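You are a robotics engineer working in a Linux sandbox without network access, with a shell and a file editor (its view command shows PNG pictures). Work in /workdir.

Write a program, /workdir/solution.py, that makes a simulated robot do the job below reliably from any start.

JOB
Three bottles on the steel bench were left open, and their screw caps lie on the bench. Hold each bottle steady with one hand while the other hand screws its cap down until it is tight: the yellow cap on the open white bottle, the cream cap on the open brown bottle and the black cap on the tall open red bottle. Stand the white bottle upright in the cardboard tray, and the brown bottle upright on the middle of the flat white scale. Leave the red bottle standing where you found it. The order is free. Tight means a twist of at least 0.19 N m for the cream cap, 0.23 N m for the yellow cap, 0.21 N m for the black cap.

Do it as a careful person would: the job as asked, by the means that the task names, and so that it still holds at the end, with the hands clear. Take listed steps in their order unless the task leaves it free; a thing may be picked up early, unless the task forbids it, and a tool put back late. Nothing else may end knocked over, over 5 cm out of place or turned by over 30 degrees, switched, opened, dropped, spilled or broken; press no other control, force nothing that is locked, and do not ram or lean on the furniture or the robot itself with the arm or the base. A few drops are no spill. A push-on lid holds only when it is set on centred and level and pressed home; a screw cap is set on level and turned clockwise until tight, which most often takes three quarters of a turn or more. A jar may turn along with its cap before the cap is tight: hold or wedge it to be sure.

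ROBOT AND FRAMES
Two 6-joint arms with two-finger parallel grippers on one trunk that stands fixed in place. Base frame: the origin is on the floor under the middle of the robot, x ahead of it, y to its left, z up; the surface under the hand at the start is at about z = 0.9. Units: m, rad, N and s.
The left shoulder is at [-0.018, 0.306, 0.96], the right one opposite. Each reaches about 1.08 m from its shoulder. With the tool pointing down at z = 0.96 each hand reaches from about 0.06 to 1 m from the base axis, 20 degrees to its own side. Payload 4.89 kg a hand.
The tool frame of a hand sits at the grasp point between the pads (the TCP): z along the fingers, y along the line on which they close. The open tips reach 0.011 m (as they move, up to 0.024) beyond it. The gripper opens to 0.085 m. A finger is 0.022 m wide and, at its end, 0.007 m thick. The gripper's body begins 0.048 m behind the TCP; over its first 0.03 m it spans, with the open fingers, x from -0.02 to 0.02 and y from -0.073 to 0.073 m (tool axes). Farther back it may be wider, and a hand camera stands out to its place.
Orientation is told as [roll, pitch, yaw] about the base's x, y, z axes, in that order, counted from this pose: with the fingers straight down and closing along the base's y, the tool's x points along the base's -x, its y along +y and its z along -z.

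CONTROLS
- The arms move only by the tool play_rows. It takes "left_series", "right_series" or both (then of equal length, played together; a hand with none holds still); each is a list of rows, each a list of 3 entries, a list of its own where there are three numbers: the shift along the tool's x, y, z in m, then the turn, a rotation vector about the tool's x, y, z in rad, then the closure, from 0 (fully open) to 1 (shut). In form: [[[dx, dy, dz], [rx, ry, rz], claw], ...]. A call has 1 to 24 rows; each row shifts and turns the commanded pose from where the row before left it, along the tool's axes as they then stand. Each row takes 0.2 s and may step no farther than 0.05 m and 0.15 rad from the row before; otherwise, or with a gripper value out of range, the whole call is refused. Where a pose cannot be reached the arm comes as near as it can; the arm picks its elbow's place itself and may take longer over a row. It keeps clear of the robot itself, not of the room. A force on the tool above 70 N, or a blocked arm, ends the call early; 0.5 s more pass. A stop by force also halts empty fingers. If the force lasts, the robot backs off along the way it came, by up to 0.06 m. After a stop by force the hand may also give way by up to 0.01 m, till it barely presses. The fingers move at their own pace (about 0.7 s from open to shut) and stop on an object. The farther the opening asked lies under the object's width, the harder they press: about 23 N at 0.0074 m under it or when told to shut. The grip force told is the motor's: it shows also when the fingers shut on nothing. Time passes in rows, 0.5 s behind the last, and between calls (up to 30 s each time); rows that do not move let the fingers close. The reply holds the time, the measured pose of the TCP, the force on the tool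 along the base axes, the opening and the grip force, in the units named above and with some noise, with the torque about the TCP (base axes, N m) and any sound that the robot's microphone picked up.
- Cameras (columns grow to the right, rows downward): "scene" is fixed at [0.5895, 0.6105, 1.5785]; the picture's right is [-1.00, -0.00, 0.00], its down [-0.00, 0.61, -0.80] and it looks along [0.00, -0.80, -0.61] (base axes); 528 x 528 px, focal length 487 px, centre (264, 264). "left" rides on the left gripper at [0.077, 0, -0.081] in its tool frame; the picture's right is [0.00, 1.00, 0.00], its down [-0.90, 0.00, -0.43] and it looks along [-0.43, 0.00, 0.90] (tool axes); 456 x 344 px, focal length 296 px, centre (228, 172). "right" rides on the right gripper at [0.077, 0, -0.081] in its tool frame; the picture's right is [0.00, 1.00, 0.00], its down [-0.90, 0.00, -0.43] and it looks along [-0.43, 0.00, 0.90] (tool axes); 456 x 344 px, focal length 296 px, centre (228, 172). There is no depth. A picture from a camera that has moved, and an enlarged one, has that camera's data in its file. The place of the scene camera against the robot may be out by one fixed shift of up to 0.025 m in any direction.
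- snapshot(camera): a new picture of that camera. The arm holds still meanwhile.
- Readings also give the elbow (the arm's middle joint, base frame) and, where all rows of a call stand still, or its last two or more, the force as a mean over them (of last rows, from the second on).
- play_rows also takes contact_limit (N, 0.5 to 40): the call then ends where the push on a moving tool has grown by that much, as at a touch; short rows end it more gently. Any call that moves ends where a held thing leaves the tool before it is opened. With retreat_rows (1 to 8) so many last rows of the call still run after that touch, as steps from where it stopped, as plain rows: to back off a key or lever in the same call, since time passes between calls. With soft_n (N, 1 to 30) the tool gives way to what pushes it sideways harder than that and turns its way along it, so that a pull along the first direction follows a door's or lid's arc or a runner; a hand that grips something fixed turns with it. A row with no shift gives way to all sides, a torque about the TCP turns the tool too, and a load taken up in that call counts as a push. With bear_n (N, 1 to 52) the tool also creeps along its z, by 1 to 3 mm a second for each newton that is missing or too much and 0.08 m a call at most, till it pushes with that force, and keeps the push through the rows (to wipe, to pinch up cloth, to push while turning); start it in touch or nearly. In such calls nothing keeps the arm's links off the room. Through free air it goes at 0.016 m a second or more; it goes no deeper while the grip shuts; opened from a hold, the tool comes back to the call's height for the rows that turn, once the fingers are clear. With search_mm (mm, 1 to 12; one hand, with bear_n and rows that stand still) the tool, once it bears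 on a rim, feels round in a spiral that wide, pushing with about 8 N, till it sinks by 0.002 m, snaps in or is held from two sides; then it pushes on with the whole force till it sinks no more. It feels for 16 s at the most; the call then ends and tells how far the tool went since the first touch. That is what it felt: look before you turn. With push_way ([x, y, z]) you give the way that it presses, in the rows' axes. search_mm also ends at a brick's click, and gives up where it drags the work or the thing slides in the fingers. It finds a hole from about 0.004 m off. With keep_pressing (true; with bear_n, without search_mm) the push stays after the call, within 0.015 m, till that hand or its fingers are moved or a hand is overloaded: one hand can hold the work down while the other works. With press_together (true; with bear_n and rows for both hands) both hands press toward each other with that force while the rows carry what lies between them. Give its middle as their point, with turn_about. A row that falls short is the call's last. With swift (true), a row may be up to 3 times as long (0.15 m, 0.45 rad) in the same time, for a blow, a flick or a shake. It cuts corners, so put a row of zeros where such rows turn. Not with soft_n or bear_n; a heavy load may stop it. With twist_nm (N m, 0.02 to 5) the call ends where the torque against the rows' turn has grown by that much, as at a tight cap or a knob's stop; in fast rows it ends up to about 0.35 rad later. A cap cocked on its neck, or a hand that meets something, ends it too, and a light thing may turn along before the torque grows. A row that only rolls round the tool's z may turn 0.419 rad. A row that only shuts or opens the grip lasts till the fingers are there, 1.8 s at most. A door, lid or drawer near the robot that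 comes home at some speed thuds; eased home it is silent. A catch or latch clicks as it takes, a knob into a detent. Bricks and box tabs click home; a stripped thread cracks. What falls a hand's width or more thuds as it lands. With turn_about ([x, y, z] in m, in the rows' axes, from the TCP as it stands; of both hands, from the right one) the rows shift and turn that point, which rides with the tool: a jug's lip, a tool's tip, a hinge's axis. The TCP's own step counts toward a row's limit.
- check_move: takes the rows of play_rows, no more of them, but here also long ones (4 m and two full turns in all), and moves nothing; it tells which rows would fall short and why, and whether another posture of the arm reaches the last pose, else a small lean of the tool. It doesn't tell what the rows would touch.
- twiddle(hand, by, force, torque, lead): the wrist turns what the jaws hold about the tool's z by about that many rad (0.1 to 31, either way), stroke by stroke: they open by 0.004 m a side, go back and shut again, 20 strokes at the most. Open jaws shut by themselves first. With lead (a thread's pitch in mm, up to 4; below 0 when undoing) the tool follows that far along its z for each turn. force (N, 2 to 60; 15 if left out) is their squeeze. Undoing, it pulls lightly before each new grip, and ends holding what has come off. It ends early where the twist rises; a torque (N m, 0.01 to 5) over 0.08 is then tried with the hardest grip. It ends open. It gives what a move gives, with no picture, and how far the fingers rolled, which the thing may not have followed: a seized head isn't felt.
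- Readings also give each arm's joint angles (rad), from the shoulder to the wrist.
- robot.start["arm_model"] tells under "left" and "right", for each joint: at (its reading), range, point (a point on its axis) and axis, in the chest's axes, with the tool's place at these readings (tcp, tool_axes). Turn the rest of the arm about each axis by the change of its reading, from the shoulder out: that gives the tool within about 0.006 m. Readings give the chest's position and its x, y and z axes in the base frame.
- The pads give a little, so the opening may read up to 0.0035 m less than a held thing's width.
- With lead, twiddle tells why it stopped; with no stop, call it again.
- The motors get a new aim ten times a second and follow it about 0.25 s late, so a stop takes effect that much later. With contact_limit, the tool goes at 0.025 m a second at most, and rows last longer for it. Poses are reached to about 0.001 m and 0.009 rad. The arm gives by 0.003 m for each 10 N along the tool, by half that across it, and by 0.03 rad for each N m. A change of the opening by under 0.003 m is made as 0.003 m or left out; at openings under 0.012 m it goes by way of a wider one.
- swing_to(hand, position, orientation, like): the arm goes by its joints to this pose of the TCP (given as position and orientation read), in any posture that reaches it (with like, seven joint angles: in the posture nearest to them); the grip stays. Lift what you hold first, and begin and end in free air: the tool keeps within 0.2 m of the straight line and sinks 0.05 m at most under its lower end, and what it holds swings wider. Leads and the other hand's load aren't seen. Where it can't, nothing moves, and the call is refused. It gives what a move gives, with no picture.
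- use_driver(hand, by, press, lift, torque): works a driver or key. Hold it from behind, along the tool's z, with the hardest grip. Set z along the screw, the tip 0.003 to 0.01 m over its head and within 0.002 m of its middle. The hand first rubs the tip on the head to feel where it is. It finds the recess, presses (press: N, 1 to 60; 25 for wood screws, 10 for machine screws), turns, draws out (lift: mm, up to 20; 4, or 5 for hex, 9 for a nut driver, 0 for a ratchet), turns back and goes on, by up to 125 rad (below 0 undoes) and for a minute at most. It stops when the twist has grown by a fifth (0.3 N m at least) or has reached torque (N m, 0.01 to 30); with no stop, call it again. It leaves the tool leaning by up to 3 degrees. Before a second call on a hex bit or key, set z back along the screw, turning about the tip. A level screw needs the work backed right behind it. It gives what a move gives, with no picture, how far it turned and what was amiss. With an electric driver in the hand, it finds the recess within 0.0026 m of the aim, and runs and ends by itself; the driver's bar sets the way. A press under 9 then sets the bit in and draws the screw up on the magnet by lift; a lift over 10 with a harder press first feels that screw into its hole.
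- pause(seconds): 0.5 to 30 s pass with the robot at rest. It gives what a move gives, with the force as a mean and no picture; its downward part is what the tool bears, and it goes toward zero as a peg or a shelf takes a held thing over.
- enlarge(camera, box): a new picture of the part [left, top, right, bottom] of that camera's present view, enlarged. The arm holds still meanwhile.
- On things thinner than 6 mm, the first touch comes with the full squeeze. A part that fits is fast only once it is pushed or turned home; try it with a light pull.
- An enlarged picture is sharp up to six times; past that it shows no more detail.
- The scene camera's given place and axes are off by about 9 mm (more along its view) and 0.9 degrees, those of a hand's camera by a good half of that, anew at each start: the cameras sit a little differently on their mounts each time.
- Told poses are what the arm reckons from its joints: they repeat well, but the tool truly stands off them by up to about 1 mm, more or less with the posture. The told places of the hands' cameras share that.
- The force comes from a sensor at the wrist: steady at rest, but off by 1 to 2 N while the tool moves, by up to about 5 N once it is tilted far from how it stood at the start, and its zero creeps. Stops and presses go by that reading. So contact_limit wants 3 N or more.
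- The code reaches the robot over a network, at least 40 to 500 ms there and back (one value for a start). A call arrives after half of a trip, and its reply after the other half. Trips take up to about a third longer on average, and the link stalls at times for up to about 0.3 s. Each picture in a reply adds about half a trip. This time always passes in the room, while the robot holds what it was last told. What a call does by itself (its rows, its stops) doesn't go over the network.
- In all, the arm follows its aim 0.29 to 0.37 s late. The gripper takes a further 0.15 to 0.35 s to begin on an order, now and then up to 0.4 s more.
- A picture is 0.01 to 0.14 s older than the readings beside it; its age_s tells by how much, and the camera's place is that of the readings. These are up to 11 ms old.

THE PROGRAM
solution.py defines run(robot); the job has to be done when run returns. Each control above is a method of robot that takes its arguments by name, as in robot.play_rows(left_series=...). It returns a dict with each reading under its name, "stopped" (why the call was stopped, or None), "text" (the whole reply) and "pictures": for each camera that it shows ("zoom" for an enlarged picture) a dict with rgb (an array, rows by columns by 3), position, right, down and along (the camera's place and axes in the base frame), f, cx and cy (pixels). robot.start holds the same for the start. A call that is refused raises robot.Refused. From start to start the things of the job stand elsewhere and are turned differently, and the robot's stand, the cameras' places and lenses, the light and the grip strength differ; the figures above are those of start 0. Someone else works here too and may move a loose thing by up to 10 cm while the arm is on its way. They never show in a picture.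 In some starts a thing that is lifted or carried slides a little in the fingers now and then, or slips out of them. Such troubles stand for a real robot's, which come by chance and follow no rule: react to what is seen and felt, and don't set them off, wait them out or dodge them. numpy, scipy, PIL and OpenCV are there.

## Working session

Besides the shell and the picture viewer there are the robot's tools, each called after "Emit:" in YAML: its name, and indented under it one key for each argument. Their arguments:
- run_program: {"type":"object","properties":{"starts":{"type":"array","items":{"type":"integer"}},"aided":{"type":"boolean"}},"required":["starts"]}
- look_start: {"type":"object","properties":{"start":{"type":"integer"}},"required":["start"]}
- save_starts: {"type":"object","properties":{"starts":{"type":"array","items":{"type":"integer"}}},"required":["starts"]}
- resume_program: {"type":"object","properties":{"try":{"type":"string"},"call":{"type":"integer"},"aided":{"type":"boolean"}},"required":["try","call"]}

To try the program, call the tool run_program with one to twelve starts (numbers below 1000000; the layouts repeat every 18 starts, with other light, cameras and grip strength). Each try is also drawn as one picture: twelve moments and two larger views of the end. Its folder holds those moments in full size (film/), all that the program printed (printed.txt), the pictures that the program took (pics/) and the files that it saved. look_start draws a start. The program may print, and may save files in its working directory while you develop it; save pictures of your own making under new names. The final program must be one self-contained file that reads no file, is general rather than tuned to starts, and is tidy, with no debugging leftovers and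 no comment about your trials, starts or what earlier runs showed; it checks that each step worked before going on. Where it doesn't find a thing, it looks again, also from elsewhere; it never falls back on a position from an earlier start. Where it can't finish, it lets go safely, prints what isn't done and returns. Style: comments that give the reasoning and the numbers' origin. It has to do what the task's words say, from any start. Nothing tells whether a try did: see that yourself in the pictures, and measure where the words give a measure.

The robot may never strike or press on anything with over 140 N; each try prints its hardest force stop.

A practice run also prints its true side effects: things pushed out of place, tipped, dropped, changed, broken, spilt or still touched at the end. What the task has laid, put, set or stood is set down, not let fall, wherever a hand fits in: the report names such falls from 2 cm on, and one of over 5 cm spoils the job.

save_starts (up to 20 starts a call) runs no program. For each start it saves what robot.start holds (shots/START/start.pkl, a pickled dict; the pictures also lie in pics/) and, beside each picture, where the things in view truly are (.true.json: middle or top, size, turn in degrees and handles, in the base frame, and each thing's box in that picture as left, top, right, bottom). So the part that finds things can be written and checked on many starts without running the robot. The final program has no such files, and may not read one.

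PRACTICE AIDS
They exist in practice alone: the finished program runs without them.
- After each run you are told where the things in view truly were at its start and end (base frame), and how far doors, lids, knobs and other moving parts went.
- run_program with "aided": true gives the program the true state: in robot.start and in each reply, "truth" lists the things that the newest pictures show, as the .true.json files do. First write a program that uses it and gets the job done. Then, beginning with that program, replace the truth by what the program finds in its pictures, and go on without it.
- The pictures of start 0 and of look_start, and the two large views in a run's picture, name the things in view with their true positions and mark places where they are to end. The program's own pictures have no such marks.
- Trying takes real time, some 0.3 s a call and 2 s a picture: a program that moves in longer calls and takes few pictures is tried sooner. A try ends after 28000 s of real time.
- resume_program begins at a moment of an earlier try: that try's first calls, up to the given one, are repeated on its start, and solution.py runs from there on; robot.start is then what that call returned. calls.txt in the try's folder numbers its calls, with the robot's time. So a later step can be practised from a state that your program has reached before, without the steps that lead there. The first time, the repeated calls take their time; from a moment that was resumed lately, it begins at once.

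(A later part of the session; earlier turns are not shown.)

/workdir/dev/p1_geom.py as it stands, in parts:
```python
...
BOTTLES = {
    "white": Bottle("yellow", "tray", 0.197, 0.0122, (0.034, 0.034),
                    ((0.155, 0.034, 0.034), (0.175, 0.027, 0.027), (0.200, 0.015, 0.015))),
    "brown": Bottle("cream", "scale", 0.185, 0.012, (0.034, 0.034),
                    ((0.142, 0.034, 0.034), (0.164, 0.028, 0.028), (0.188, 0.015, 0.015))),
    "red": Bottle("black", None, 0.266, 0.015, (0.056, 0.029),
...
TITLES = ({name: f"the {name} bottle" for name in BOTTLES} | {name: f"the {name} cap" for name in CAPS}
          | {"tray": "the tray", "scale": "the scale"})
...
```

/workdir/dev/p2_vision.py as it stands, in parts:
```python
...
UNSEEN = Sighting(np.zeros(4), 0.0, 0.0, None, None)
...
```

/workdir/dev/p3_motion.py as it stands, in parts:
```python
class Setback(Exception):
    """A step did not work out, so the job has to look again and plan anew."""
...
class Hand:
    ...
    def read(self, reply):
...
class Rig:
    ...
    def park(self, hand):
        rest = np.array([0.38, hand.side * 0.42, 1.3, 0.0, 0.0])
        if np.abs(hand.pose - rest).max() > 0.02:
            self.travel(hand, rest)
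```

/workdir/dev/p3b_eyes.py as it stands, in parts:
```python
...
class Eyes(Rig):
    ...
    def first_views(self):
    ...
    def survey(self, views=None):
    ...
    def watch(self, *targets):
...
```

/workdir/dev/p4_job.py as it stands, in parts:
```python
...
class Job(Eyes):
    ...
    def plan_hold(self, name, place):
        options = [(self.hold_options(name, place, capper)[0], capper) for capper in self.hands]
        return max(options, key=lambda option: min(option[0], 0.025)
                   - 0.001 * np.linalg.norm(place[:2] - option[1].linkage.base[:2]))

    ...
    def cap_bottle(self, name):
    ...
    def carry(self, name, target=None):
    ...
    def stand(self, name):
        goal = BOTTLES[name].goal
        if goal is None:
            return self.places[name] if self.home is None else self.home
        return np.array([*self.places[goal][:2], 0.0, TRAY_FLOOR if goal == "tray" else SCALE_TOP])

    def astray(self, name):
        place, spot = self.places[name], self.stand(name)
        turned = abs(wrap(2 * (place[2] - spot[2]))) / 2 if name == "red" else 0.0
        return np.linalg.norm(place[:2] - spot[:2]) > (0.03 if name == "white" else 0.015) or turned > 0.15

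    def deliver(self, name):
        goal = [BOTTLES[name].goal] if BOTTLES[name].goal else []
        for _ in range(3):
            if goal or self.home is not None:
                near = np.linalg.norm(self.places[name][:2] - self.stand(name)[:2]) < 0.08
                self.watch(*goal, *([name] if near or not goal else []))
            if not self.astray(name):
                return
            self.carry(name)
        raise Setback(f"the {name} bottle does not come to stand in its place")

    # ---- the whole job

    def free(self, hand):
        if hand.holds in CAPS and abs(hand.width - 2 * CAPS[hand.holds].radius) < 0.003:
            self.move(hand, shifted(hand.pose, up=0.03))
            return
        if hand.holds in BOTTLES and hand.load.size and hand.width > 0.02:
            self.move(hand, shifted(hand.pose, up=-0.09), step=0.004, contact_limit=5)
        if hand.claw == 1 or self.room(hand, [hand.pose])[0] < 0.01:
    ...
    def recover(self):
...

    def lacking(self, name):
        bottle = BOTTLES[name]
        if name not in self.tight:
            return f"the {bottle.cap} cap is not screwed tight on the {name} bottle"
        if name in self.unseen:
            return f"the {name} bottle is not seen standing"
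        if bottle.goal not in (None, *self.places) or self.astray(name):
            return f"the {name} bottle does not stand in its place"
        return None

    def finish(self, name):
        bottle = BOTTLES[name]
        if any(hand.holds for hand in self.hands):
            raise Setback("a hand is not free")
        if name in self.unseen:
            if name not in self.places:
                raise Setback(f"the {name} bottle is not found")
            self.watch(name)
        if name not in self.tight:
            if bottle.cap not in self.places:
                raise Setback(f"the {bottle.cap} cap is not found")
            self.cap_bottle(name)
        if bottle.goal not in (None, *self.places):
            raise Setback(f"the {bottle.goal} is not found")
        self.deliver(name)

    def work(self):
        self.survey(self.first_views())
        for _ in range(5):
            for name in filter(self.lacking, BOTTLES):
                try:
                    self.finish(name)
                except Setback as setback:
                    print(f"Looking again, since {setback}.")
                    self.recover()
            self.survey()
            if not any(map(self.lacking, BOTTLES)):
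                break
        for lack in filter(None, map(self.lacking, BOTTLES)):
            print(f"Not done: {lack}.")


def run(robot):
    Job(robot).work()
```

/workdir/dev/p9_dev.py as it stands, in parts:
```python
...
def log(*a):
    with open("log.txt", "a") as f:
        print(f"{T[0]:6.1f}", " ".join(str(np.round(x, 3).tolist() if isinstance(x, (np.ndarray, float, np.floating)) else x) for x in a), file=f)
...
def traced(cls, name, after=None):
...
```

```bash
        print(f"{T[0]:6.1f}", " ".join(str(np.round(x, 3).tolist() if isinstance(x, (np.ndarray, float, np.floating)) else x) for x in a), file=f)
NAMES={'fabric whitener bottle':'white','pine disinfectant bottle':'brown','red floor cleaner bottle':'red','display tray':'tray','kitchen scale pan':'scale','black cap':'black','cream cap':'cream','yellow cap':'yellow'}
def take_truth(self, reply):
    for th in reply.get("truth", []):
        if th["name"] in NAMES:
            n = NAMES[th["name"]]; p = th.get("centre", th.get("top"))
            foot = th["foot_top_z"][0] - BENCH if "foot_top_z" in th else 0.0
            new = np.array([p[0], p[1], np.radians(th["yaw"]) + (np.pi / 2 if n == "scale" else 0), foot])
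            if n in TRUTH and n in self.standing() and np.linalg.norm(new[:2] - TRUTH[n][:2]) > 0.008 and np.linalg.norm(new[:2] - self.places.get(n, new)[:2]) > 0.02:
                log("TRUTH MOVED", n, TRUTH[n], new, th.get("tilt"))
            TRUTH[n] = new; RAW[n] = th
_call = Rig.call; N = [0]
def call(self, control, **options):
    reply = _call(self, control, **options); N[0] += 1
    T[0] = reply.get("time_s", T[0]); take_truth(self, reply)
    odd = [k for k in reply if not k.startswith(("left", "right", "chest", "text", "truth", "pict", "stopped", "time", "taken", "the left", "the right", "every row")) and "times;" not in k]
    opts = {k: v for k, v in options.items() if not k.endswith("series")}
    if control == "check_move":
        if "fall short" in reply["text"]: log("CHECK", reply["text"][:160])
    elif odd or (control == "play_rows" and (opts or reply.get("stopped"))):
        h = self.hands["right_series" in options]
        log("ODD" if odd or not opts or "left the tool" in str(reply.get("stopped")) else "  play", N[0], h.name, opts, str(reply.get("stopped"))[14:90], h.pose * (1e3, 1e3, 1e3, 1, 1), "w", h.width, "F", reply[h.name + "_ft_force"], "M", h.twist, {k: reply[k] for k in odd} or "")
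    return reply
Rig.call = call
_view = Eyes.view
def view(self, hand, picture=None):
    if picture: take_truth(self, self.robot.start)
    pic = picture or self.call("snapshot", camera=hand.name)["pictures"][hand.name]
    n = len(LOG) + 1
    cv2.imwrite(f"v{n:03d}.png", np.ascontiguousarray(pic["rgb"][:, :, ::-1]))
    LOG.append(dict(n=n, tag=traceback.extract_stack()[-3].name, cam=hand.name, pic={k: v for k, v in pic.items() if k != "rgb"}, truth=dict(TRUTH), raw=dict(RAW), mount=hand.mount.copy(),
                    places={k: v.copy() for k, v in self.places.items()}, turned=dict(self.turned), hands={h.name: dict(pose=h.pose, axes=h.axes, width=h.width, holds=h.holds, load=h.load) for h in self.hands}))
    pickle.dump(LOG, open("views.pkl", "wb"))
    return _view(self, hand, pic)
Eyes.view = view
def err(self, n):
    return np.round((self.places[n][:2] - TRUTH[n][:2]) * 1e3, 1).tolist() if n in TRUTH and n in self.places else ""
_notice = Eyes.notice
def notice(self, view, targets):
    before = dict(self.places); t = time.process_time()
    try:
        return _notice(self, view, targets)
    finally:
        for n, p in self.places.items():
            if p is not before[n] or n in targets:
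                s = self.refit(view, n)
                log("  look" if n in targets else "NOTICED", f"v{len(LOG)}", n, p, "shift", round(float(np.linalg.norm(p[:2] - before[n][:2])) * 1e3, 1), "match", s.match, "seen", s.seen, "err", err(self, n), "cpu", round(time.process_time() - t, 1))
Eyes.notice = notice
def traced(cls, name, after=None):
    fn = getattr(cls, name)
    @functools.wraps(fn)
    def w(self, *a, **k):
        log(name, f"#{N[0]}", *[x.name if isinstance(x, Hand) else x for x in a if isinstance(x, (Hand, str, float, np.floating))])
        try:
            r = fn(self, *a, **k)
        except Setback as s:
            log("SETBACK in", name, str(s)); raise
        if after: log("  ->", name, *after(self, r, *a))
        return r
    setattr(cls, name, w)
traced(Eyes, "survey", lambda s, r, *a: [f"v{len(LOG)}", {k: (np.round(v, 3).tolist(), err(s, k)) for k, v in s.places.items()}, "UNSEEN" if s.unseen else "", s.unseen or ""])
traced(Eyes, "calibrate", lambda s, r, h, n: [h.mount * 1e3])
traced(Job, "screw", lambda s, r, h, n, *a: [s.turned[n], h.twist, h.pose[2] - mouth(n, s.places[n])[2]])
traced(Job, "approach", lambda s, r, *a: [r[0].name, np.array(r[1]), np.array(r[2])])
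traced(Job, "haul", lambda s, r, h, g, p: ["slid", (h.pose[2] - p[-1][2]) * 1e3])
for _n in ("pick_cap", "put_cap", "hold", "seat", "unscrew", "bring_in_reach", "carry", "recover", "finish"): traced(Job, _n)
traced(Eyes, "watch")
def run(robot):
    t = time.process_time()
    job = Job(robot)
    try:
        job.work()
    finally:
        log("END cpu", time.process_time() - t, "calls", N[0], "views", len(LOG))
E
cat > mk.sh <<'E'
#!/bin/bash
cd /workdir; cat dev/p1_geom.py dev/p2_vision.py dev/p3_motion.py dev/p3b_eyes.py dev/p4_job.py > solution.py
[ "$1" = final ] || cat dev/p9_dev.py $1 >> solution.py
python3 -c "import ast;ast.parse(open('solution.py').read())"
E
./mk.sh; python3 -m pyflakes ../solution.py 2>&1 | head
```

```text
python3.13: No module named pyflakes
```

Emit:
run_program:
  starts: [20,21]
  aided: true

```text
start 20: the program ran to its end; ended at 436 s after 222 calls; force stops 0; side effects: none; picture: runs/012_start20/film.png
truly, at the start (base frame, m): fabric whitener bottle middle [0.629, 0.095, 0.998], turned -157.0 degrees; pine disinfectant bottle middle [0.677, -0.11, 0.992], turned 108.0 degrees; red floor cleaner bottle middle [0.596, -0.33, 1.033], turned 0.0 degrees; display tray top [0.889, 0.045, 0.904], turned 75.0 degrees; kitchen scale pan top [0.834, -0.26, 0.918], turned -90.0 degrees; yellow cap middle [0.5, 0.09, 0.911], turned -90.0 degrees; cream cap middle [0.5, -0.13, 0.909], turned -90.0 degrees; black cap middle [0.48, -0.33, 0.914], turned -90.0 degrees
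truly, at the end (base frame, m): fabric whitener bottle middle [0.89, 0.042, 1.002], turned -150.0 degrees; pine disinfectant bottle middle [0.834, -0.265, 1.01], turned 103.0 degrees; red floor cleaner bottle middle [0.597, -0.33, 1.033], turned 0.0 degrees; display tray top [0.889, 0.045, 0.904], turned 75.0 degrees; black cap middle [0.597, -0.33, 1.156], turned -17.0 degrees
truly, parts that move: kitchen scale tare button slides from 0 (shut) to 2 (open) mm: -0 at the start, -0 to -0 on the way, -0 at the end; price checker switch turns from 8 (shut) to -8 (open) degrees: -8 at the start, -8 to -8 on the way, -8 at the end

start 21: the program ran to its end; ended at 590 s after 259 calls; force stops 0; side effects: none; picture: runs/012_start21/film.png
truly, at the start (base frame, m): fabric whitener bottle middle [0.703, 0.061, 0.998], turned 10.0 degrees; pine disinfectant bottle middle [0.666, -0.048, 0.992], turned 67.0 degrees; red floor cleaner bottle middle [0.627, -0.193, 1.033], turned 37.0 degrees; display tray top [0.917, 0.196, 0.904], turned 132.0 degrees; kitchen scale pan top [0.913, -0.16, 0.918], turned -90.0 degrees; black cap middle [0.48, -0.23, 0.914], turned -90.0 degrees; yellow cap middle [0.5, 0.19, 0.911], turned -90.0 degrees; cream cap middle [0.5, -0.03, 0.909], turned -90.0 degrees
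truly, at the end (base frame, m): fabric whitener bottle middle [0.915, 0.194, 1.002], turned 102.0 degrees; pine disinfectant bottle middle [0.915, -0.164, 1.01], turned 68.0 degrees; red floor cleaner bottle middle [0.629, -0.195, 1.033], turned 36.0 degrees; display tray top [0.917, 0.196, 0.904], turned 132.0 degrees; kitchen scale pan top [0.913, -0.16, 0.918], turned -90.0 degrees; black cap middle [0.629, -0.195, 1.156], turned -16.0 degrees
truly, parts that move: kitchen scale tare button slides from 0 (shut) to 2 (open) mm: -0 at the start, -0 to -0 on the way, -0 at the end; price checker switch turns from 8 (shut) to -8 (open) degrees: -8 at the start, -8 to -8 on the way, -8 at the end
```

```bash
cd /workdir/runs; cut -c1-200 012_start21/log.txt | grep -v "  play"; tail -1 012_start20/log.txt; cat 012_start2*/printed.txt
```

```text
   7.8 survey #6
   7.8   -> survey v4 {'white': ([0.706, 0.061, 0.0, 0.0], [3.4, 0.1]), 'brown': ([0.669, -0.05, 0.0, 0.0], [2.5, -1.9]), 'red': ([0.63, -0.194, 0.668, 0.0], [3.0, -0.6]), 'tray': ([0.913, 0.186, -0.8
   7.8 finish #6 white
  24.2 calibrate #8 left white
  29.2   look v5 white [0.701, 0.06, -0.0, 0.0] shift 5.2 match 0.471 seen 1.0 err [-1.7, -0.9] cpu 1.8
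  38.9   look v6 white [0.704, 0.059, -0.0, 0.0] shift 2.6 match 0.465 seen 1.0 err [0.8, -2.0] cpu 0.3
  38.9   -> calibrate [1.627, -0.36, 9.903, 0.735, -9.41, 0.0]
  38.9 pick_cap #14 left yellow
  47.8   look v7 yellow [0.5, 0.189, -0.0, 0.0] shift 7.4 match 0.733 seen 1.0 err [-0.3, -0.9] cpu 0.2
  51.8   look v8 yellow [0.5, 0.189, -0.0, 0.0] shift 0.1 match 0.74 seen 1.0 err [-0.2, -0.9] cpu 0.2
  63.0 hold #27 left white
  69.6   look v9 white [0.702, 0.06, -0.0, 0.0] shift 0.5 match 0.513 seen 1.0 err [-0.9, -1.4] cpu 0.4
  77.0   look v10 white [0.702, 0.06, -0.0, 0.0] shift 0.2 match 0.514 seen 1.0 err [-0.7, -1.4] cpu 0.3
  82.5 seat #36 left white 2.471
  87.7   look v11 white [0.702, 0.059, -0.0, 0.0] shift 0.8 match 0.483 seen 1.0 err [-0.7, -1.2] cpu 1.4
  95.5 screw #40 left white 2.471 -3.129
 129.8   -> screw 7.654 0.32 0.008
 137.2 watch #57 tray
 140.6   look v12 tray [0.914, 0.192, -0.825, 0.0] shift 5.7 match 0.621 seen 1.0 err [-2.8, -4.5] cpu 0.3
 140.6 carry #60 white
 140.6 approach #60 white
 154.2   -> approach left [0.138, 0.96, 0.067] [[0.701, 0.061, 1.038, -1.028, 0.96], [0.701, 0.061, 1.052, -1.028, 0.96], [0.79, 0.038, 1.052, -0.575, 0.96], [0.802, 0.053, 1.107, -0.459, 0.96], [0.91
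 154.2   look v13 white [0.701, 0.059, -0.0, 0.0] shift 1.1 match 0.488 seen 0.819 err [-1.6, -0.7] cpu 0.9
 160.5 haul #68 left
 167.2 TRUTH MOVED white [0.704, 0.059, 0.175, 0.014] [0.915, 0.194, 1.78, 0.071] 0
 172.0   -> haul slid -0.4
 175.8 watch #73 tray white
 180.0   look v14 white [0.911, 0.191, -0.0, 0.004] shift 3.2 match 0.671 seen 1.0 err [-4.0, -3.1] cpu 0.4
 180.0   look v14 tray [0.914, 0.191, -0.825, 0.0] shift 0.3 match 0.56 seen 0.933 err [-2.8, -4.8] cpu 0.4
 180.0 finish #76 brown
 186.5 calibrate #78 right brown
 191.6   look v15 brown [0.667, -0.05, -0.0, 0.0] shift 2.0 match 0.463 seen 1.0 err [0.5, -1.6] cpu 0.3
 199.9   look v16 brown [0.666, -0.047, -0.0, 0.0] shift 2.2 match 0.582 seen 1.0 err [-0.1, 0.6] cpu 0.2
 199.9   -> calibrate [0.428, 1.223, 1.906, -6.918, -0.242, 0.0]
 199.9 pick_cap #84 right cream
 209.6   look v17 cream [0.501, -0.031, -0.0, 0.0] shift 2.3 match 0.714 seen 1.0 err [0.5, -0.9] cpu 0.2
 219.0 hold #92 right brown
 225.9   look v18 brown [0.666, -0.049, -0.0, 0.0] shift 0.5 match 0.504 seen 1.0 err [-0.1, -0.9] cpu 1.0
 233.2   look v19 brown [0.666, -0.049, -0.0, 0.0] shift 0.3 match 0.5 seen 1.0 err [-0.2, -0.7] cpu 1.0
 239.4 seat #101 right brown 3.16
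 244.5   look v20 brown [0.664, -0.049, -0.0, 0.0] shift 2.3 match 0.414 seen 0.961 err [-2.5, -0.8] cpu 0.2
 260.5 screw #108 right brown 3.16 -2.44
 295.3   -> screw 7.649 0.23 0.01
 302.8 watch #125 scale
 306.4   look v21 scale [0.912, -0.162, -0.004, 0.0] shift 4.6 match 0.667 seen 1.0 err [-0.8, -2.5] cpu 0.5
 306.4 carry #128 brown
 306.4 approach #128 brown
 317.4   -> approach left [0.112, 0.96, 0.067] [[0.662, -0.046, 1.012, -1.008, 0.96], [0.662, -0.046, 1.026, -1.008, 0.96], [0.697, -0.063, 1.026, -1.006, 0.96], [0.715, -0.071, 1.044, -1.005, 0.96], 
 317.4   look v22 brown [0.664, -0.047, -0.0, 0.0] shift 2.2 match 0.393 seen 0.825 err [-2.4, 1.4] cpu 0.2
 322.8 haul #136 left
 328.4 TRUTH MOVED brown [0.666, -0.051, 1.169, 0.013] [0.914, -0.163, 1.187, 0.033] 0
 330.7   -> haul slid 0.1
 334.4 watch #141 scale brown
 338.7   look v23 brown [0.915, -0.166, -0.0, 0.018] shift 4.8 match 0.541 seen 1.0 err [0.1, -2.3] cpu 0.3
 338.7   look v23 scale [0.912, -0.162, 0.004, 0.0] shift 0.3 match 0.611 seen 0.882 err [-1.1, -2.5] cpu 0.4
 338.7 finish #144 red
 338.7 bring_in_reach #144 red
 338.7 carry #144 red
 338.7 approach #144 red
 351.9   -> approach right [0.259, 0.0, 0.03] [[0.63, -0.194, 1.178, 0.158, 0.0], [0.63, -0.194, 1.192, 0.158, 0.0], [0.63, -0.194, 1.192, 0.507, 0.0], [0.63, -0.194, 1.178, 0.507, 0.0]]
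 351.9   look v24 red [0.626, -0.194, 0.668, 0.0] shift 3.8 match 0.646 seen 1.0 err [-0.7, -0.8] cpu 0.4
 357.2 haul #152 right
 362.9   -> haul slid 0.2
 366.8 calibrate #157 right red
 366.8   -> calibrate [0.428, 1.223, 1.906, -6.918, -0.242, 0.0]
 366.8 pick_cap #157 right black
 373.7   look v25 black [0.48, -0.231, -0.0, 0.0] shift 2.6 match 0.611 seen 1.0 err [-0.1, -0.7] cpu 0.1
 384.1 hold #166 right red
 390.2   look v26 red [0.632, -0.196, 1.008, 0.0] shift 2.7 match 0.599 seen 0.96 err [-0.4, -0.8] cpu 0.5
 397.9   look v27 red [0.631, -0.196, 1.017, 0.0] shift 0.2 match 0.592 seen 0.96 err [-0.6, -0.9] cpu 0.8
 404.3 seat #175 right red 2.953
 409.5   look v28 red [0.633, -0.196, 0.999, 0.0] shift 1.3 match 0.47 seen 0.89 err [0.6, -0.7] cpu 0.3
 417.1 screw #179 right red 2.953 -2.647
 455.2   -> screw 7.634 0.25 0.001
 462.7 watch #197 red
 465.9   look v29 red [0.631, -0.197, 1.025, 0.0] shift 1.9 match 0.601 seen 1.0 err [-1.1, -1.5] cpu 0.4
 465.9 carry #200 red
 465.9 approach #200 red
 480.3   -> approach right [0.259, 0.0, 0.037] [[0.631, -0.197, 1.178, -0.895, 0.0], [0.631, -0.197, 1.192, -0.895, 0.0], [0.63, -0.194, 1.192, -1.252, 0.0], [0.63, -0.194, 1.178, -1.252, 0.0]]
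 480.3   look v30 red [0.632, -0.196, 0.973, 0.0] shift 0.9 match 0.671 seen 1.0 err [-0.4, -0.9] cpu 0.4
 486.0 haul #208 right
 491.7   -> haul slid -0.6
 495.3 watch #213 red
 500.0   look v31 red [0.628, -0.197, 0.641, 0.0] shift 3.5 match 0.664 seen 1.0 err [-0.9, -1.6] cpu 0.4
 500.0 survey #216
 540.0   -> survey v37 {'white': ([0.91, 0.19, 0.0, 0.004], [-4.6, -3.6]), 'brown': ([0.915, -0.166, 0.0, 0.018], [0.4, -2.4]), 'red': ([0.628, -0.196, 0.641, 0.0], [-1.0, -1.1]), 'tray': ([0.915, 0.1
 540.0 finish #236 brown
 540.0 watch #236 scale brown
 549.1   look v38 brown [0.915, -0.166, -0.0, 0.018] shift 0.5 match 0.51 seen 1.0 err [0.1, -1.9] cpu 0.3
 549.1   look v38 scale [0.909, -0.162, -0.004, 0.0] shift 18.2 match 0.632 seen 0.913 err [-3.9, -2.0] cpu 0.3
 549.1 survey #239
 588.8   -> survey v44 {'white': ([0.911, 0.191, 0.0, 0.004], [-3.7, -3.3]), 'brown': ([0.916, -0.166, 0.0, 0.018], [0.6, -2.2]), 'red': ([0.628, -0.196, 0.65, 0.0], [-0.8, -1.2]), 'tray': ([0.915, 0.
 588.8 END cpu 93.829 calls 259 views 44
 435.6 END cpu 72.364 calls 222 views 35
```

View /workdir/runs/012_start21/film.png

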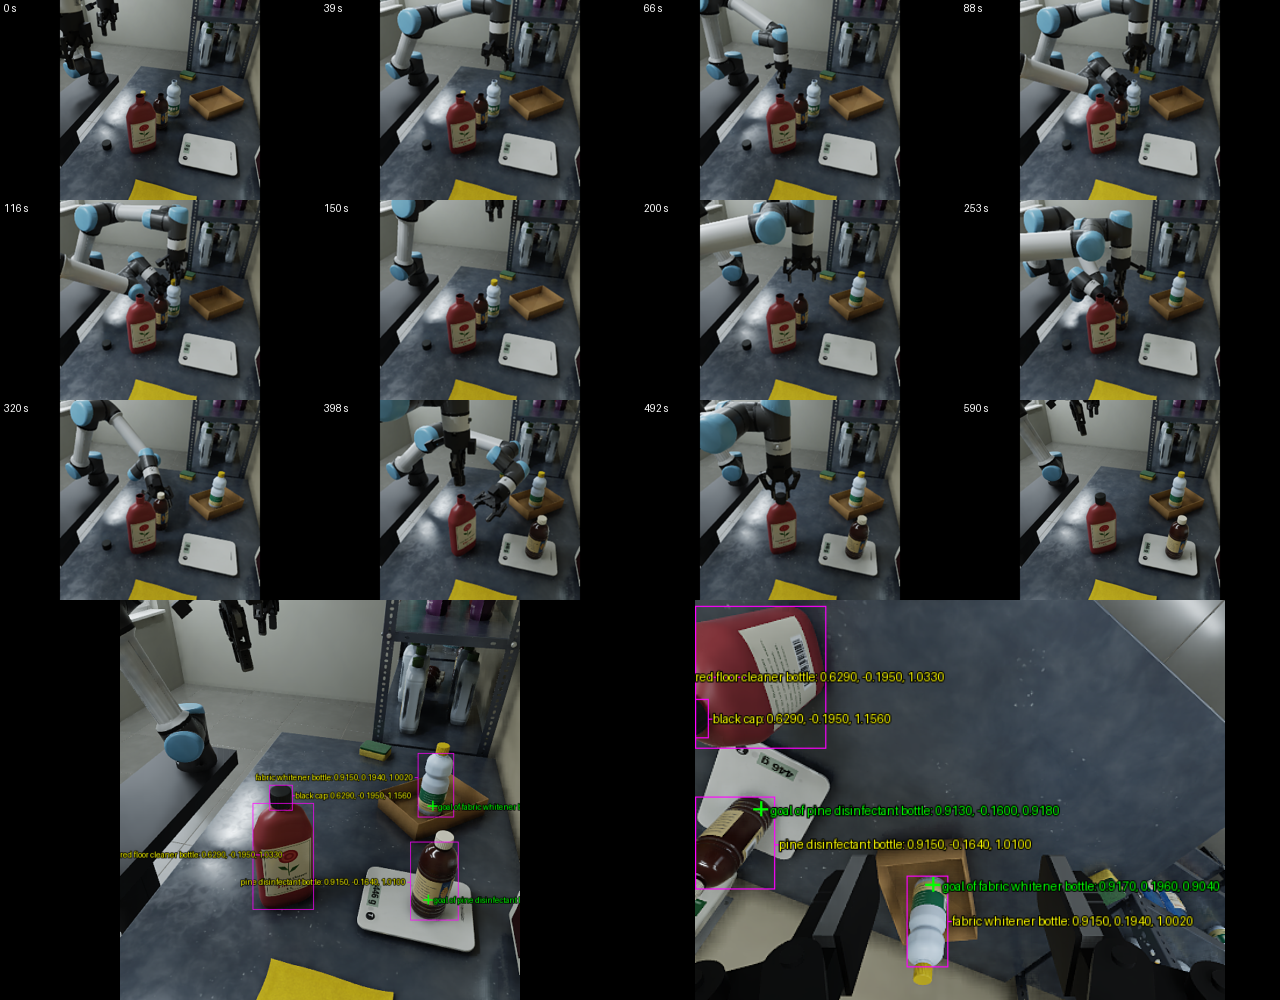

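```bash
cd /workdir/dev; python3 - <<'E'
s=open('p4_job.py').read()
i=s.index("    def deliver(self"); j=s.index("    # ---- the whole job")
s=s[:i]+'''    def deliver(self, name):
        goal = [BOTTLES[name].goal] if BOTTLES[name].goal else []
        for carried in range(4):
            near = np.linalg.norm(self.places[name][:2] - self.stand(name)[:2]) < 0.08
            self.watch(*goal, *([name] if near else []))
            if near and not self.astray(name):
                return carried
            if carried < 3:
                self.carry(name)
        raise Setback(f"the {name} bottle does not come to stand in its place")

'''+s[j:]
s=s.replace("            self.watch(*goal, *([name] if near else []))","            self.watch(*goal, *([name] if near or not goal else []))")
i=s.index("    def lacking(self"); j=s.index("def run(robot)")
s=s[:i]+'''    def finish(self, name):
        bottle, was_open = BOTTLES[name], name not in self.tight
        if any(hand.holds for hand in self.hands):
            raise Setback("a hand is not free")
        self.require(name)
        if was_open:
            self.require(bottle.cap)
            self.cap_bottle(name)
        if bottle.goal:
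            self.require(bottle.goal)
        return self.deliver(name) == 0 and not was_open

    def require(self, name):
        if name not in self.places:
            raise Setback(f"{TITLES[name]} is not found")
        if name in self.unseen:
            self.watch(name)

    def work(self):
        self.survey(self.first_views())
        troubles = {}
        for _ in range(6):
            untouched = []
            for name in BOTTLES:
                try:
                    untouched.append(self.finish(name))
                    troubles.pop(name, None)
                except Setback as setback:
                    troubles[name] = setback
                    print(f"Looking again, since {setback}.")
                    self.recover()
            if all(untouched) and not troubles:
                break
        for hand in self.hands:
            with contextlib.suppress(Setback):
                self.park(hand)
        for name, setback in troubles.items():
            lack = "is not seen standing in its place" if name in self.tight else "is not capped tight"
            print(f"Not done: the {name} bottle {lack}, since {setback}.")


'''+s[j:]
open('p4_job.py','w').write(s)
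s=open('p9_dev.py').read()
s=s.replace('and np.linalg.norm(new[:2] - self.places.get(n, new)[:2]) > 0.02:','and np.linalg.norm(new[:2] - self.places.get(n, new)[:2]) > 0.02 and n not in [h.holds for h in self.hands]:')
s=s.replace('traced(Eyes, "watch")','traced(Eyes, "watch")\ntraced(Job, "cap_bottle")\n_ph = Job.bring_in_reach\ndef bir(self, name):\n    log("BRING room", self.plan_hold(name, self.places[name])[0] * 1e3); return _ph(self, name)\nJob.bring_in_reach = bir')
open('p9_dev.py','w').write(s)
E
./mk.sh; cat > rep.sh <<'E'
#!/bin/bash
# one line per try plus everything unusual
for d in /workdir/runs/$1_start*; do echo "== $(basename $d) $(tail -1 $d/log.txt | cut -c1-60) | screw $(grep -e '-> screw' $d/log.txt | awk '{printf "%.2f/%s/%s ",$4,$5,$6}')| slid $(grep -e '-> haul' $d/log.txt | awk '{printf "%s ",$5}')| search $(grep -c search_mm $d/log.txt)"; grep -E "SETBACK|ODD|NOTICED|MOVED|UNSEEN|BRING|CHECK|unscrew" $d/log.txt | cut -c1-${2:-190}; awk '/  look/{for(i=1;i<NF;i++) if($i=="shift" && $(i+1)>15) print}' $d/log.txt | cut -c1-150; done
E
chmod +x rep.sh
```

```text
(no output)
```

Emit:
run_program:
  starts: [100,101,102,103,104,105,106,107,108,109,110,111]

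```text
start 100: the program ran to its end; ended at 556 s after 259 calls; force stops 0; side effects: none; picture: runs/013_start100/film.png
truly, at the start (base frame, m): fabric whitener bottle middle [0.692, 0.173, 0.998], turned 162.0 degrees; pine disinfectant bottle middle [0.622, 0.02, 0.992], turned -90.0 degrees; red floor cleaner bottle middle [0.622, -0.18, 1.033], turned 0.0 degrees; display tray top [0.94, 0.18, 0.904], turned -43.0 degrees; kitchen scale pan top [0.86, -0.11, 0.918], turned -90.0 degrees; black cap middle [0.53, -0.18, 0.914], turned -90.0 degrees; yellow cap middle [0.55, 0.24, 0.911], turned -90.0 degrees; cream cap middle [0.55, 0.02, 0.909], turned -90.0 degrees
truly, at the end (base frame, m): fabric whitener bottle middle [0.938, 0.179, 1.002], turned 175.0 degrees; pine disinfectant bottle middle [0.862, -0.109, 1.01], turned -160.0 degrees; red floor cleaner bottle middle [0.622, -0.18, 1.033], turned 0.0 degrees; display tray top [0.94, 0.18, 0.904], turned -43.0 degrees; kitchen scale pan top [0.86, -0.11, 0.918], turned -90.0 degrees; black cap middle [0.622, -0.18, 1.156], turned 29.0 degrees
truly, parts that move: kitchen scale tare button slides from 0 (shut) to 2 (open) mm: -0 at the start, -0 to -0 on the way, -0 at the end; price checker switch turns from 8 (shut) to -8 (open) degrees: -8 at the start, -8 to -8 on the way, -8 at the end
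Looking again, since the brown bottle is not where it was.

start 101: the program ran to its end; ended at 458 s after 249 calls; force stops 0; side effects: none; picture: runs/013_start101/film.png
truly, at the start (base frame, m): fabric whitener bottle middle [0.74, 0.17, 0.998], turned -90.0 degrees; pine disinfectant bottle middle [0.74, -0.03, 0.992], turned -90.0 degrees; red floor cleaner bottle middle [0.74, -0.23, 1.033], turned 0.0 degrees; display tray top [0.96, 0.1, 0.904], turned 0.0 degrees; kitchen scale pan top [0.978, -0.16, 0.918], turned -90.0 degrees; black cap middle [0.58, -0.23, 0.914], turned -90.0 degrees; yellow cap middle [0.6, 0.19, 0.911], turned -90.0 degrees; cream cap middle [0.6, -0.03, 0.909], turned -90.0 degrees
truly, at the end (base frame, m): fabric whitener bottle middle [0.96, 0.098, 1.002], turned -102.0 degrees; pine disinfectant bottle middle [0.97, -0.167, 1.01], turned -84.0 degrees; red floor cleaner bottle middle [0.74, -0.23, 1.033], turned 0.0 degrees; kitchen scale pan top [0.978, -0.16, 0.918], turned -90.0 degrees; black cap middle [0.74, -0.23, 1.156], turned 1.0 degrees
truly, parts that move: kitchen scale tare button slides from 0 (shut) to 2 (open) mm: -0 at the start, -0 to -0 on the way, -0 at the end; price checker switch turns from 8 (shut) to -8 (open) degrees: -8 at the start, -8 to -8 on the way, -8 at the end; left cupboard door turns from 0 (shut) to 100 (open) degrees: 0 at the start, 0 to 0 on the way, 0 at the end
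Looking again, since the cream cap has left the fingers.

start 102: the program ran to its end; ended at 405 s after 201 calls; force stops 0; side effects: none; picture: runs/013_start102/film.png
truly, at the start (base frame, m): fabric whitener bottle middle [0.697, 0.158, 0.998], turned -54.0 degrees; pine disinfectant bottle middle [0.678, -0.15, 0.992], turned 50.0 degrees; red floor cleaner bottle middle [0.677, -0.358, 1.033], turned -71.0 degrees; display tray top [0.953, 0.033, 0.904], turned 163.0 degrees; kitchen scale pan top [0.985, -0.26, 0.918], turned -90.0 degrees; black cap middle [0.53, -0.33, 0.914], turned -90.0 degrees; yellow cap middle [0.55, 0.09, 0.911], turned -90.0 degrees; cream cap middle [0.55, -0.13, 0.909], turned -90.0 degrees
truly, at the end (base frame, m): fabric whitener bottle middle [0.952, 0.031, 1.002], turned -59.0 degrees; pine disinfectant bottle middle [0.988, -0.261, 1.01], turned 50.0 degrees; red floor cleaner bottle middle [0.678, -0.358, 1.033], turned -71.0 degrees; kitchen scale pan top [0.985, -0.26, 0.918], turned -90.0 degrees; black cap middle [0.678, -0.358, 1.156], turned -19.0 degrees
truly, parts that move: kitchen scale tare button slides from 0 (shut) to 2 (open) mm: -0 at the start, -0 to -0 on the way, -0 at the end; price checker switch turns from 8 (shut) to -8 (open) degrees: -8 at the start, -8 to -8 on the way, -8 at the end

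start 103: the program ran to its end; ended at 453 s after 231 calls; force stops 0; side effects: none; picture: runs/013_start103/film.png
truly, at the start (base frame, m): fabric whitener bottle middle [0.727, 0.099, 0.998], turned 64.0 degrees; pine disinfectant bottle middle [0.674, -0.03, 0.992], turned -90.0 degrees; red floor cleaner bottle middle [0.674, -0.23, 1.033], turned 0.0 degrees; display tray top [0.943, 0.198, 0.904], turned 42.0 degrees; kitchen scale pan top [0.912, -0.16, 0.918], turned -90.0 degrees; black cap middle [0.58, -0.23, 0.914], turned -90.0 degrees
truly, at the end (base frame, m): fabric whitener bottle middle [0.94, 0.199, 1.002], turned 84.0 degrees; pine disinfectant bottle middle [0.914, -0.16, 1.01], turned -91.0 degrees; red floor cleaner bottle middle [0.674, -0.23, 1.033], turned 0.0 degrees; display tray top [0.943, 0.198, 0.904], turned 42.0 degrees; kitchen scale pan top [0.912, -0.16, 0.918], turned -90.0 degrees; black cap middle [0.674, -0.23, 1.156], turned 59.0 degrees
truly, parts that move: kitchen scale tare button slides from 0 (shut) to 2 (open) mm: -0 at the start, -0 to -0 on the way, -0 at the end; price checker switch turns from 8 (shut) to -8 (open) degrees: -8 at the start, -8 to -8 on the way, -8 at the end

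start 104: the program ran to its end; ended at 513 s after 247 calls; force stops 0; side effects: none; picture: runs/013_start104/film.png
truly, at the start (base frame, m): fabric whitener bottle middle [0.739, 0.049, 0.998], turned -46.0 degrees; pine disinfectant bottle middle [0.735, -0.184, 0.992], turned -41.0 degrees; red floor cleaner bottle middle [0.692, -0.28, 1.033], turned 0.0 degrees; display tray top [0.972, 0.069, 0.904], turned 119.0 degrees; kitchen scale pan top [0.93, -0.21, 0.918], turned -90.0 degrees; yellow cap middle [0.6, 0.14, 0.911], turned -90.0 degrees
truly, at the end (base frame, m): fabric whitener bottle middle [0.975, 0.064, 1.002], turned -30.0 degrees; pine disinfectant bottle middle [0.932, -0.21, 1.01], turned -4.0 degrees; red floor cleaner bottle middle [0.692, -0.28, 1.033], turned 0.0 degrees; display tray top [0.972, 0.069, 0.904], turned 119.0 degrees; kitchen scale pan top [0.93, -0.21, 0.918], turned -90.0 degrees; black cap middle [0.692, -0.28, 1.156], turned -20.0 degrees
truly, parts that move: kitchen scale tare button slides from 0 (shut) to 2 (open) mm: -0 at the start, -0 to -0 on the way, -0 at the end; top bench drawer slides from 0 (shut) to 400 (open) mm: 0 at the start, 0 to 0 on the way, 0 at the end; middle bench drawer slides from 0 (shut) to 400 (open) mm: 0 at the start, 0 to 0 on the way, 0 at the end

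start 105: the program ran to its end; ended at 403 s after 213 calls; force stops 0; side effects: none; picture: runs/013_start105/film.png
truly, at the start (base frame, m): fabric whitener bottle middle [0.68, -0.012, 0.998], turned -76.0 degrees; pine disinfectant bottle middle [0.691, -0.127, 0.992], turned 142.0 degrees; red floor cleaner bottle middle [0.643, -0.33, 1.033], turned 0.0 degrees; display tray top [0.958, -0.023, 0.904], turned -53.0 degrees; kitchen scale pan top [0.881, -0.26, 0.918], turned -90.0 degrees; yellow cap middle [0.55, 0.09, 0.911], turned -90.0 degrees
truly, at the end (base frame, m): fabric whitener bottle middle [0.958, -0.018, 1.002], turned -24.0 degrees; pine disinfectant bottle middle [0.883, -0.263, 1.01], turned 140.0 degrees; red floor cleaner bottle middle [0.643, -0.33, 1.033], turned 0.0 degrees; kitchen scale pan top [0.881, -0.26, 0.918], turned -90.0 degrees; black cap middle [0.643, -0.33, 1.156], turned -25.0 degrees
truly, parts that move: kitchen scale tare button slides from 0 (shut) to 2 (open) mm: -0 at the start, -0 to -0 on the way, -0 at the end; price checker switch turns from 8 (shut) to -8 (open) degrees: -8 at the start, -8 to -8 on the way, -8 at the end

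start 106: the program ran to its end; ended at 448 s after 212 calls; force stops 0; side effects: none; picture: runs/013_start106/film.png
truly, at the start (base frame, m): fabric whitener bottle middle [0.579, 0.068, 0.998], turned 44.0 degrees; pine disinfectant bottle middle [0.591, -0.101, 0.992], turned 138.0 degrees; red floor cleaner bottle middle [0.542, -0.28, 1.033], turned 0.0 degrees; display tray top [0.795, 0.088, 0.904], turned -43.0 degrees; kitchen scale pan top [0.78, -0.21, 0.918], turned -90.0 degrees; black cap middle [0.43, -0.28, 0.914], turned -90.0 degrees; yellow cap middle [0.45, 0.14, 0.911], turned -90.0 degrees; cream cap middle [0.45, -0.08, 0.909], turned -90.0 degrees
truly, at the end (base frame, m): fabric whitener bottle middle [0.792, 0.084, 1.002], turned 69.0 degrees; pine disinfectant bottle middle [0.78, -0.212, 1.01], turned 139.0 degrees; red floor cleaner bottle middle [0.543, -0.278, 1.033], turned 0.0 degrees; kitchen scale pan top [0.78, -0.21, 0.918], turned -90.0 degrees; black cap middle [0.543, -0.278, 1.156], turned -8.0 degrees
truly, parts that move: kitchen scale tare button slides from 0 (shut) to 2 (open) mm: -0 at the start, -0 to -0 on the way, -0 at the end

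start 107: the program ran to its end; ended at 1012 s after 556 calls; force stops 0; side effects: pine tipped; picture: runs/013_start107/film.png
truly, at the start (base frame, m): fabric whitener bottle middle [0.592, 0.187, 0.998], turned 30.0 degrees; pine disinfectant bottle middle [0.628, 0.058, 0.992], turned 105.0 degrees; red floor cleaner bottle middle [0.653, -0.167, 1.033], turned 150.0 degrees; display tray top [0.866, 0.199, 0.904], turned 166.0 degrees; kitchen scale pan top [0.857, -0.11, 0.918], turned -90.0 degrees; yellow cap middle [0.45, 0.24, 0.911], turned -90.0 degrees; black cap middle [0.43, -0.18, 0.914], turned -90.0 degrees; cream cap middle [0.45, 0.02, 0.909], turned -90.0 degrees
truly, at the end (base frame, m): fabric whitener bottle middle [0.859, 0.196, 1.002], turned 41.0 degrees; pine disinfectant bottle middle [0.884, -0.145, 0.952], turned 34.0 degrees; red floor cleaner bottle middle [0.653, -0.167, 1.033], turned 150.0 degrees; black cap middle [0.653, -0.167, 1.156], turned 9.0 degrees
truly, parts that move: kitchen scale tare button slides from 0 (shut) to 2 (open) mm: -0 at the start, -0 to -0 on the way, -0 at the end; price checker switch turns from 8 (shut) to -8 (open) degrees: -8 at the start, -8 to -8 on the way, -8 at the end
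Looking again, since the scale and the brown bottle cannot be made out.
Looking again, since the brown bottle cannot be made out.
Looking again, since the brown bottle cannot be made out.
Looking again, since the brown bottle cannot be made out.
Looking again, since the brown bottle cannot be made out.
Looking again, since the brown bottle cannot be made out.
Not done: the brown bottle is not seen standing in its place, since the brown bottle cannot be made out.

start 108: the program ran to its end; ended at 400 s after 204 calls; force stops 0; side effects: none; picture: runs/013_start108/film.png
truly, at the start (base frame, m): fabric whitener bottle middle [0.675, 0.013, 0.998], turned 55.0 degrees; pine disinfectant bottle middle [0.687, -0.186, 0.992], turned -127.0 degrees; red floor cleaner bottle middle [0.693, -0.373, 1.033], turned -14.0 degrees; display tray top [0.896, 0.031, 0.904], turned 139.0 degrees; kitchen scale pan top [0.895, -0.26, 0.918], turned -90.0 degrees; black cap middle [0.53, -0.33, 0.914], turned -90.0 degrees; yellow cap middle [0.55, 0.09, 0.911], turned -90.0 degrees; cream cap middle [0.55, -0.13, 0.909], turned -90.0 degrees
truly, at the end (base frame, m): fabric whitener bottle middle [0.895, 0.03, 1.002], turned 21.0 degrees; pine disinfectant bottle middle [0.895, -0.261, 1.01], turned -134.0 degrees; red floor cleaner bottle middle [0.693, -0.373, 1.033], turned -14.0 degrees; display tray top [0.896, 0.031, 0.904], turned 139.0 degrees; kitchen scale pan top [0.895, -0.26, 0.918], turned -90.0 degrees; black cap middle [0.693, -0.373, 1.156], turned -20.0 degrees
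truly, parts that move: kitchen scale tare button slides from 0 (shut) to 2 (open) mm: -0 at the start, -0 to -0 on the way, -0 at the end; printer power switch turns from 8 (shut) to -8 (open) degrees: 8 at the start, 8 to 8 on the way, 8 at the end

start 109: the program ran to its end; ended at 454 s after 203 calls; force stops 0; side effects: none; picture: runs/013_start109/film.png
truly, at the start (base frame, m): fabric whitener bottle middle [0.679, 0.187, 0.998], turned 105.0 degrees; pine disinfectant bottle middle [0.722, -0.13, 0.992], turned -90.0 degrees; red floor cleaner bottle middle [0.694, -0.332, 1.033], turned 140.0 degrees; display tray top [0.88, 0.046, 0.904], turned -116.0 degrees; kitchen scale pan top [0.96, -0.26, 0.918], turned -90.0 degrees; black cap middle [0.53, -0.33, 0.914], turned -90.0 degrees; cream cap middle [0.55, -0.13, 0.909], turned -90.0 degrees; yellow cap middle [0.55, 0.09, 0.911], turned -90.0 degrees
truly, at the end (base frame, m): fabric whitener bottle middle [0.879, 0.045, 1.002], turned 98.0 degrees; pine disinfectant bottle middle [0.963, -0.269, 1.01], turned -92.0 degrees; red floor cleaner bottle middle [0.694, -0.333, 1.033], turned 140.0 degrees; kitchen scale pan top [0.96, -0.26, 0.918], turned -90.0 degrees; black cap middle [0.694, -0.333, 1.156], turned -17.0 degrees
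truly, parts that move: kitchen scale tare button slides from 0 (shut) to 2 (open) mm: -0 at the start, -0 to -0 on the way, -0 at the end; price checker switch turns from 8 (shut) to -8 (open) degrees: -8 at the start, -8 to -8 on the way, -8 at the end

start 110: the program ran to its end; ended at 455 s after 201 calls; force stops 0; side effects: none; picture: runs/013_start110/film.png
truly, at the start (base frame, m): fabric whitener bottle middle [0.629, 0.095, 0.998], turned -157.0 degrees; pine disinfectant bottle middle [0.677, -0.11, 0.992], turned 108.0 degrees; red floor cleaner bottle middle [0.596, -0.33, 1.033], turned 0.0 degrees; display tray top [0.889, 0.045, 0.904], turned 75.0 degrees; kitchen scale pan top [0.834, -0.26, 0.918], turned -90.0 degrees; yellow cap middle [0.5, 0.09, 0.911], turned -90.0 degrees; black cap middle [0.48, -0.33, 0.914], turned -90.0 degrees
truly, at the end (base frame, m): fabric whitener bottle middle [0.89, 0.046, 1.002], turned -145.0 degrees; pine disinfectant bottle middle [0.838, -0.26, 1.01], turned 104.0 degrees; red floor cleaner bottle middle [0.596, -0.33, 1.033], turned 0.0 degrees; display tray top [0.889, 0.045, 0.904], turned 75.0 degrees; kitchen scale pan top [0.834, -0.26, 0.918], turned -90.0 degrees; black cap middle [0.596, -0.33, 1.156], turned -52.0 degrees
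truly, parts that move: kitchen scale tare button slides from 0 (shut) to 2 (open) mm: -0 at the start, -0 to -0 on the way, -0 at the end; price checker switch turns from 8 (shut) to -8 (open) degrees: -8 at the start, -8 to -8 on the way, -8 at the end

start 111: the program ran to its end; ended at 437 s after 234 calls; force stops 0; side effects: none; picture: runs/013_start111/film.png
truly, at the start (base frame, m): fabric whitener bottle middle [0.703, 0.061, 0.998], turned 10.0 degrees; pine disinfectant bottle middle [0.666, -0.048, 0.992], turned 67.0 degrees; red floor cleaner bottle middle [0.627, -0.193, 1.033], turned 37.0 degrees; display tray top [0.917, 0.196, 0.904], turned 132.0 degrees; kitchen scale pan top [0.913, -0.16, 0.918], turned -90.0 degrees; yellow cap middle [0.5, 0.19, 0.911], turned -90.0 degrees; black cap middle [0.48, -0.23, 0.914], turned -90.0 degrees; cream cap middle [0.5, -0.03, 0.909], turned -90.0 degrees
truly, at the end (base frame, m): fabric whitener bottle middle [0.916, 0.198, 1.002], turned 108.0 degrees; pine disinfectant bottle middle [0.913, -0.154, 1.01], turned 69.0 degrees; red floor cleaner bottle middle [0.63, -0.19, 1.033], turned 37.0 degrees; kitchen scale pan top [0.913, -0.16, 0.918], turned -90.0 degrees; black cap middle [0.63, -0.19, 1.156], turned -10.0 degrees
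truly, parts that move: kitchen scale tare button slides from 0 (shut) to 2 (open) mm: -0 at the start, -0 to -0 on the way, -0 at the end; price checker switch turns from 8 (shut) to -8 (open) degrees: -8 at the start, -8 to -8 on the way, -8 at the end
```

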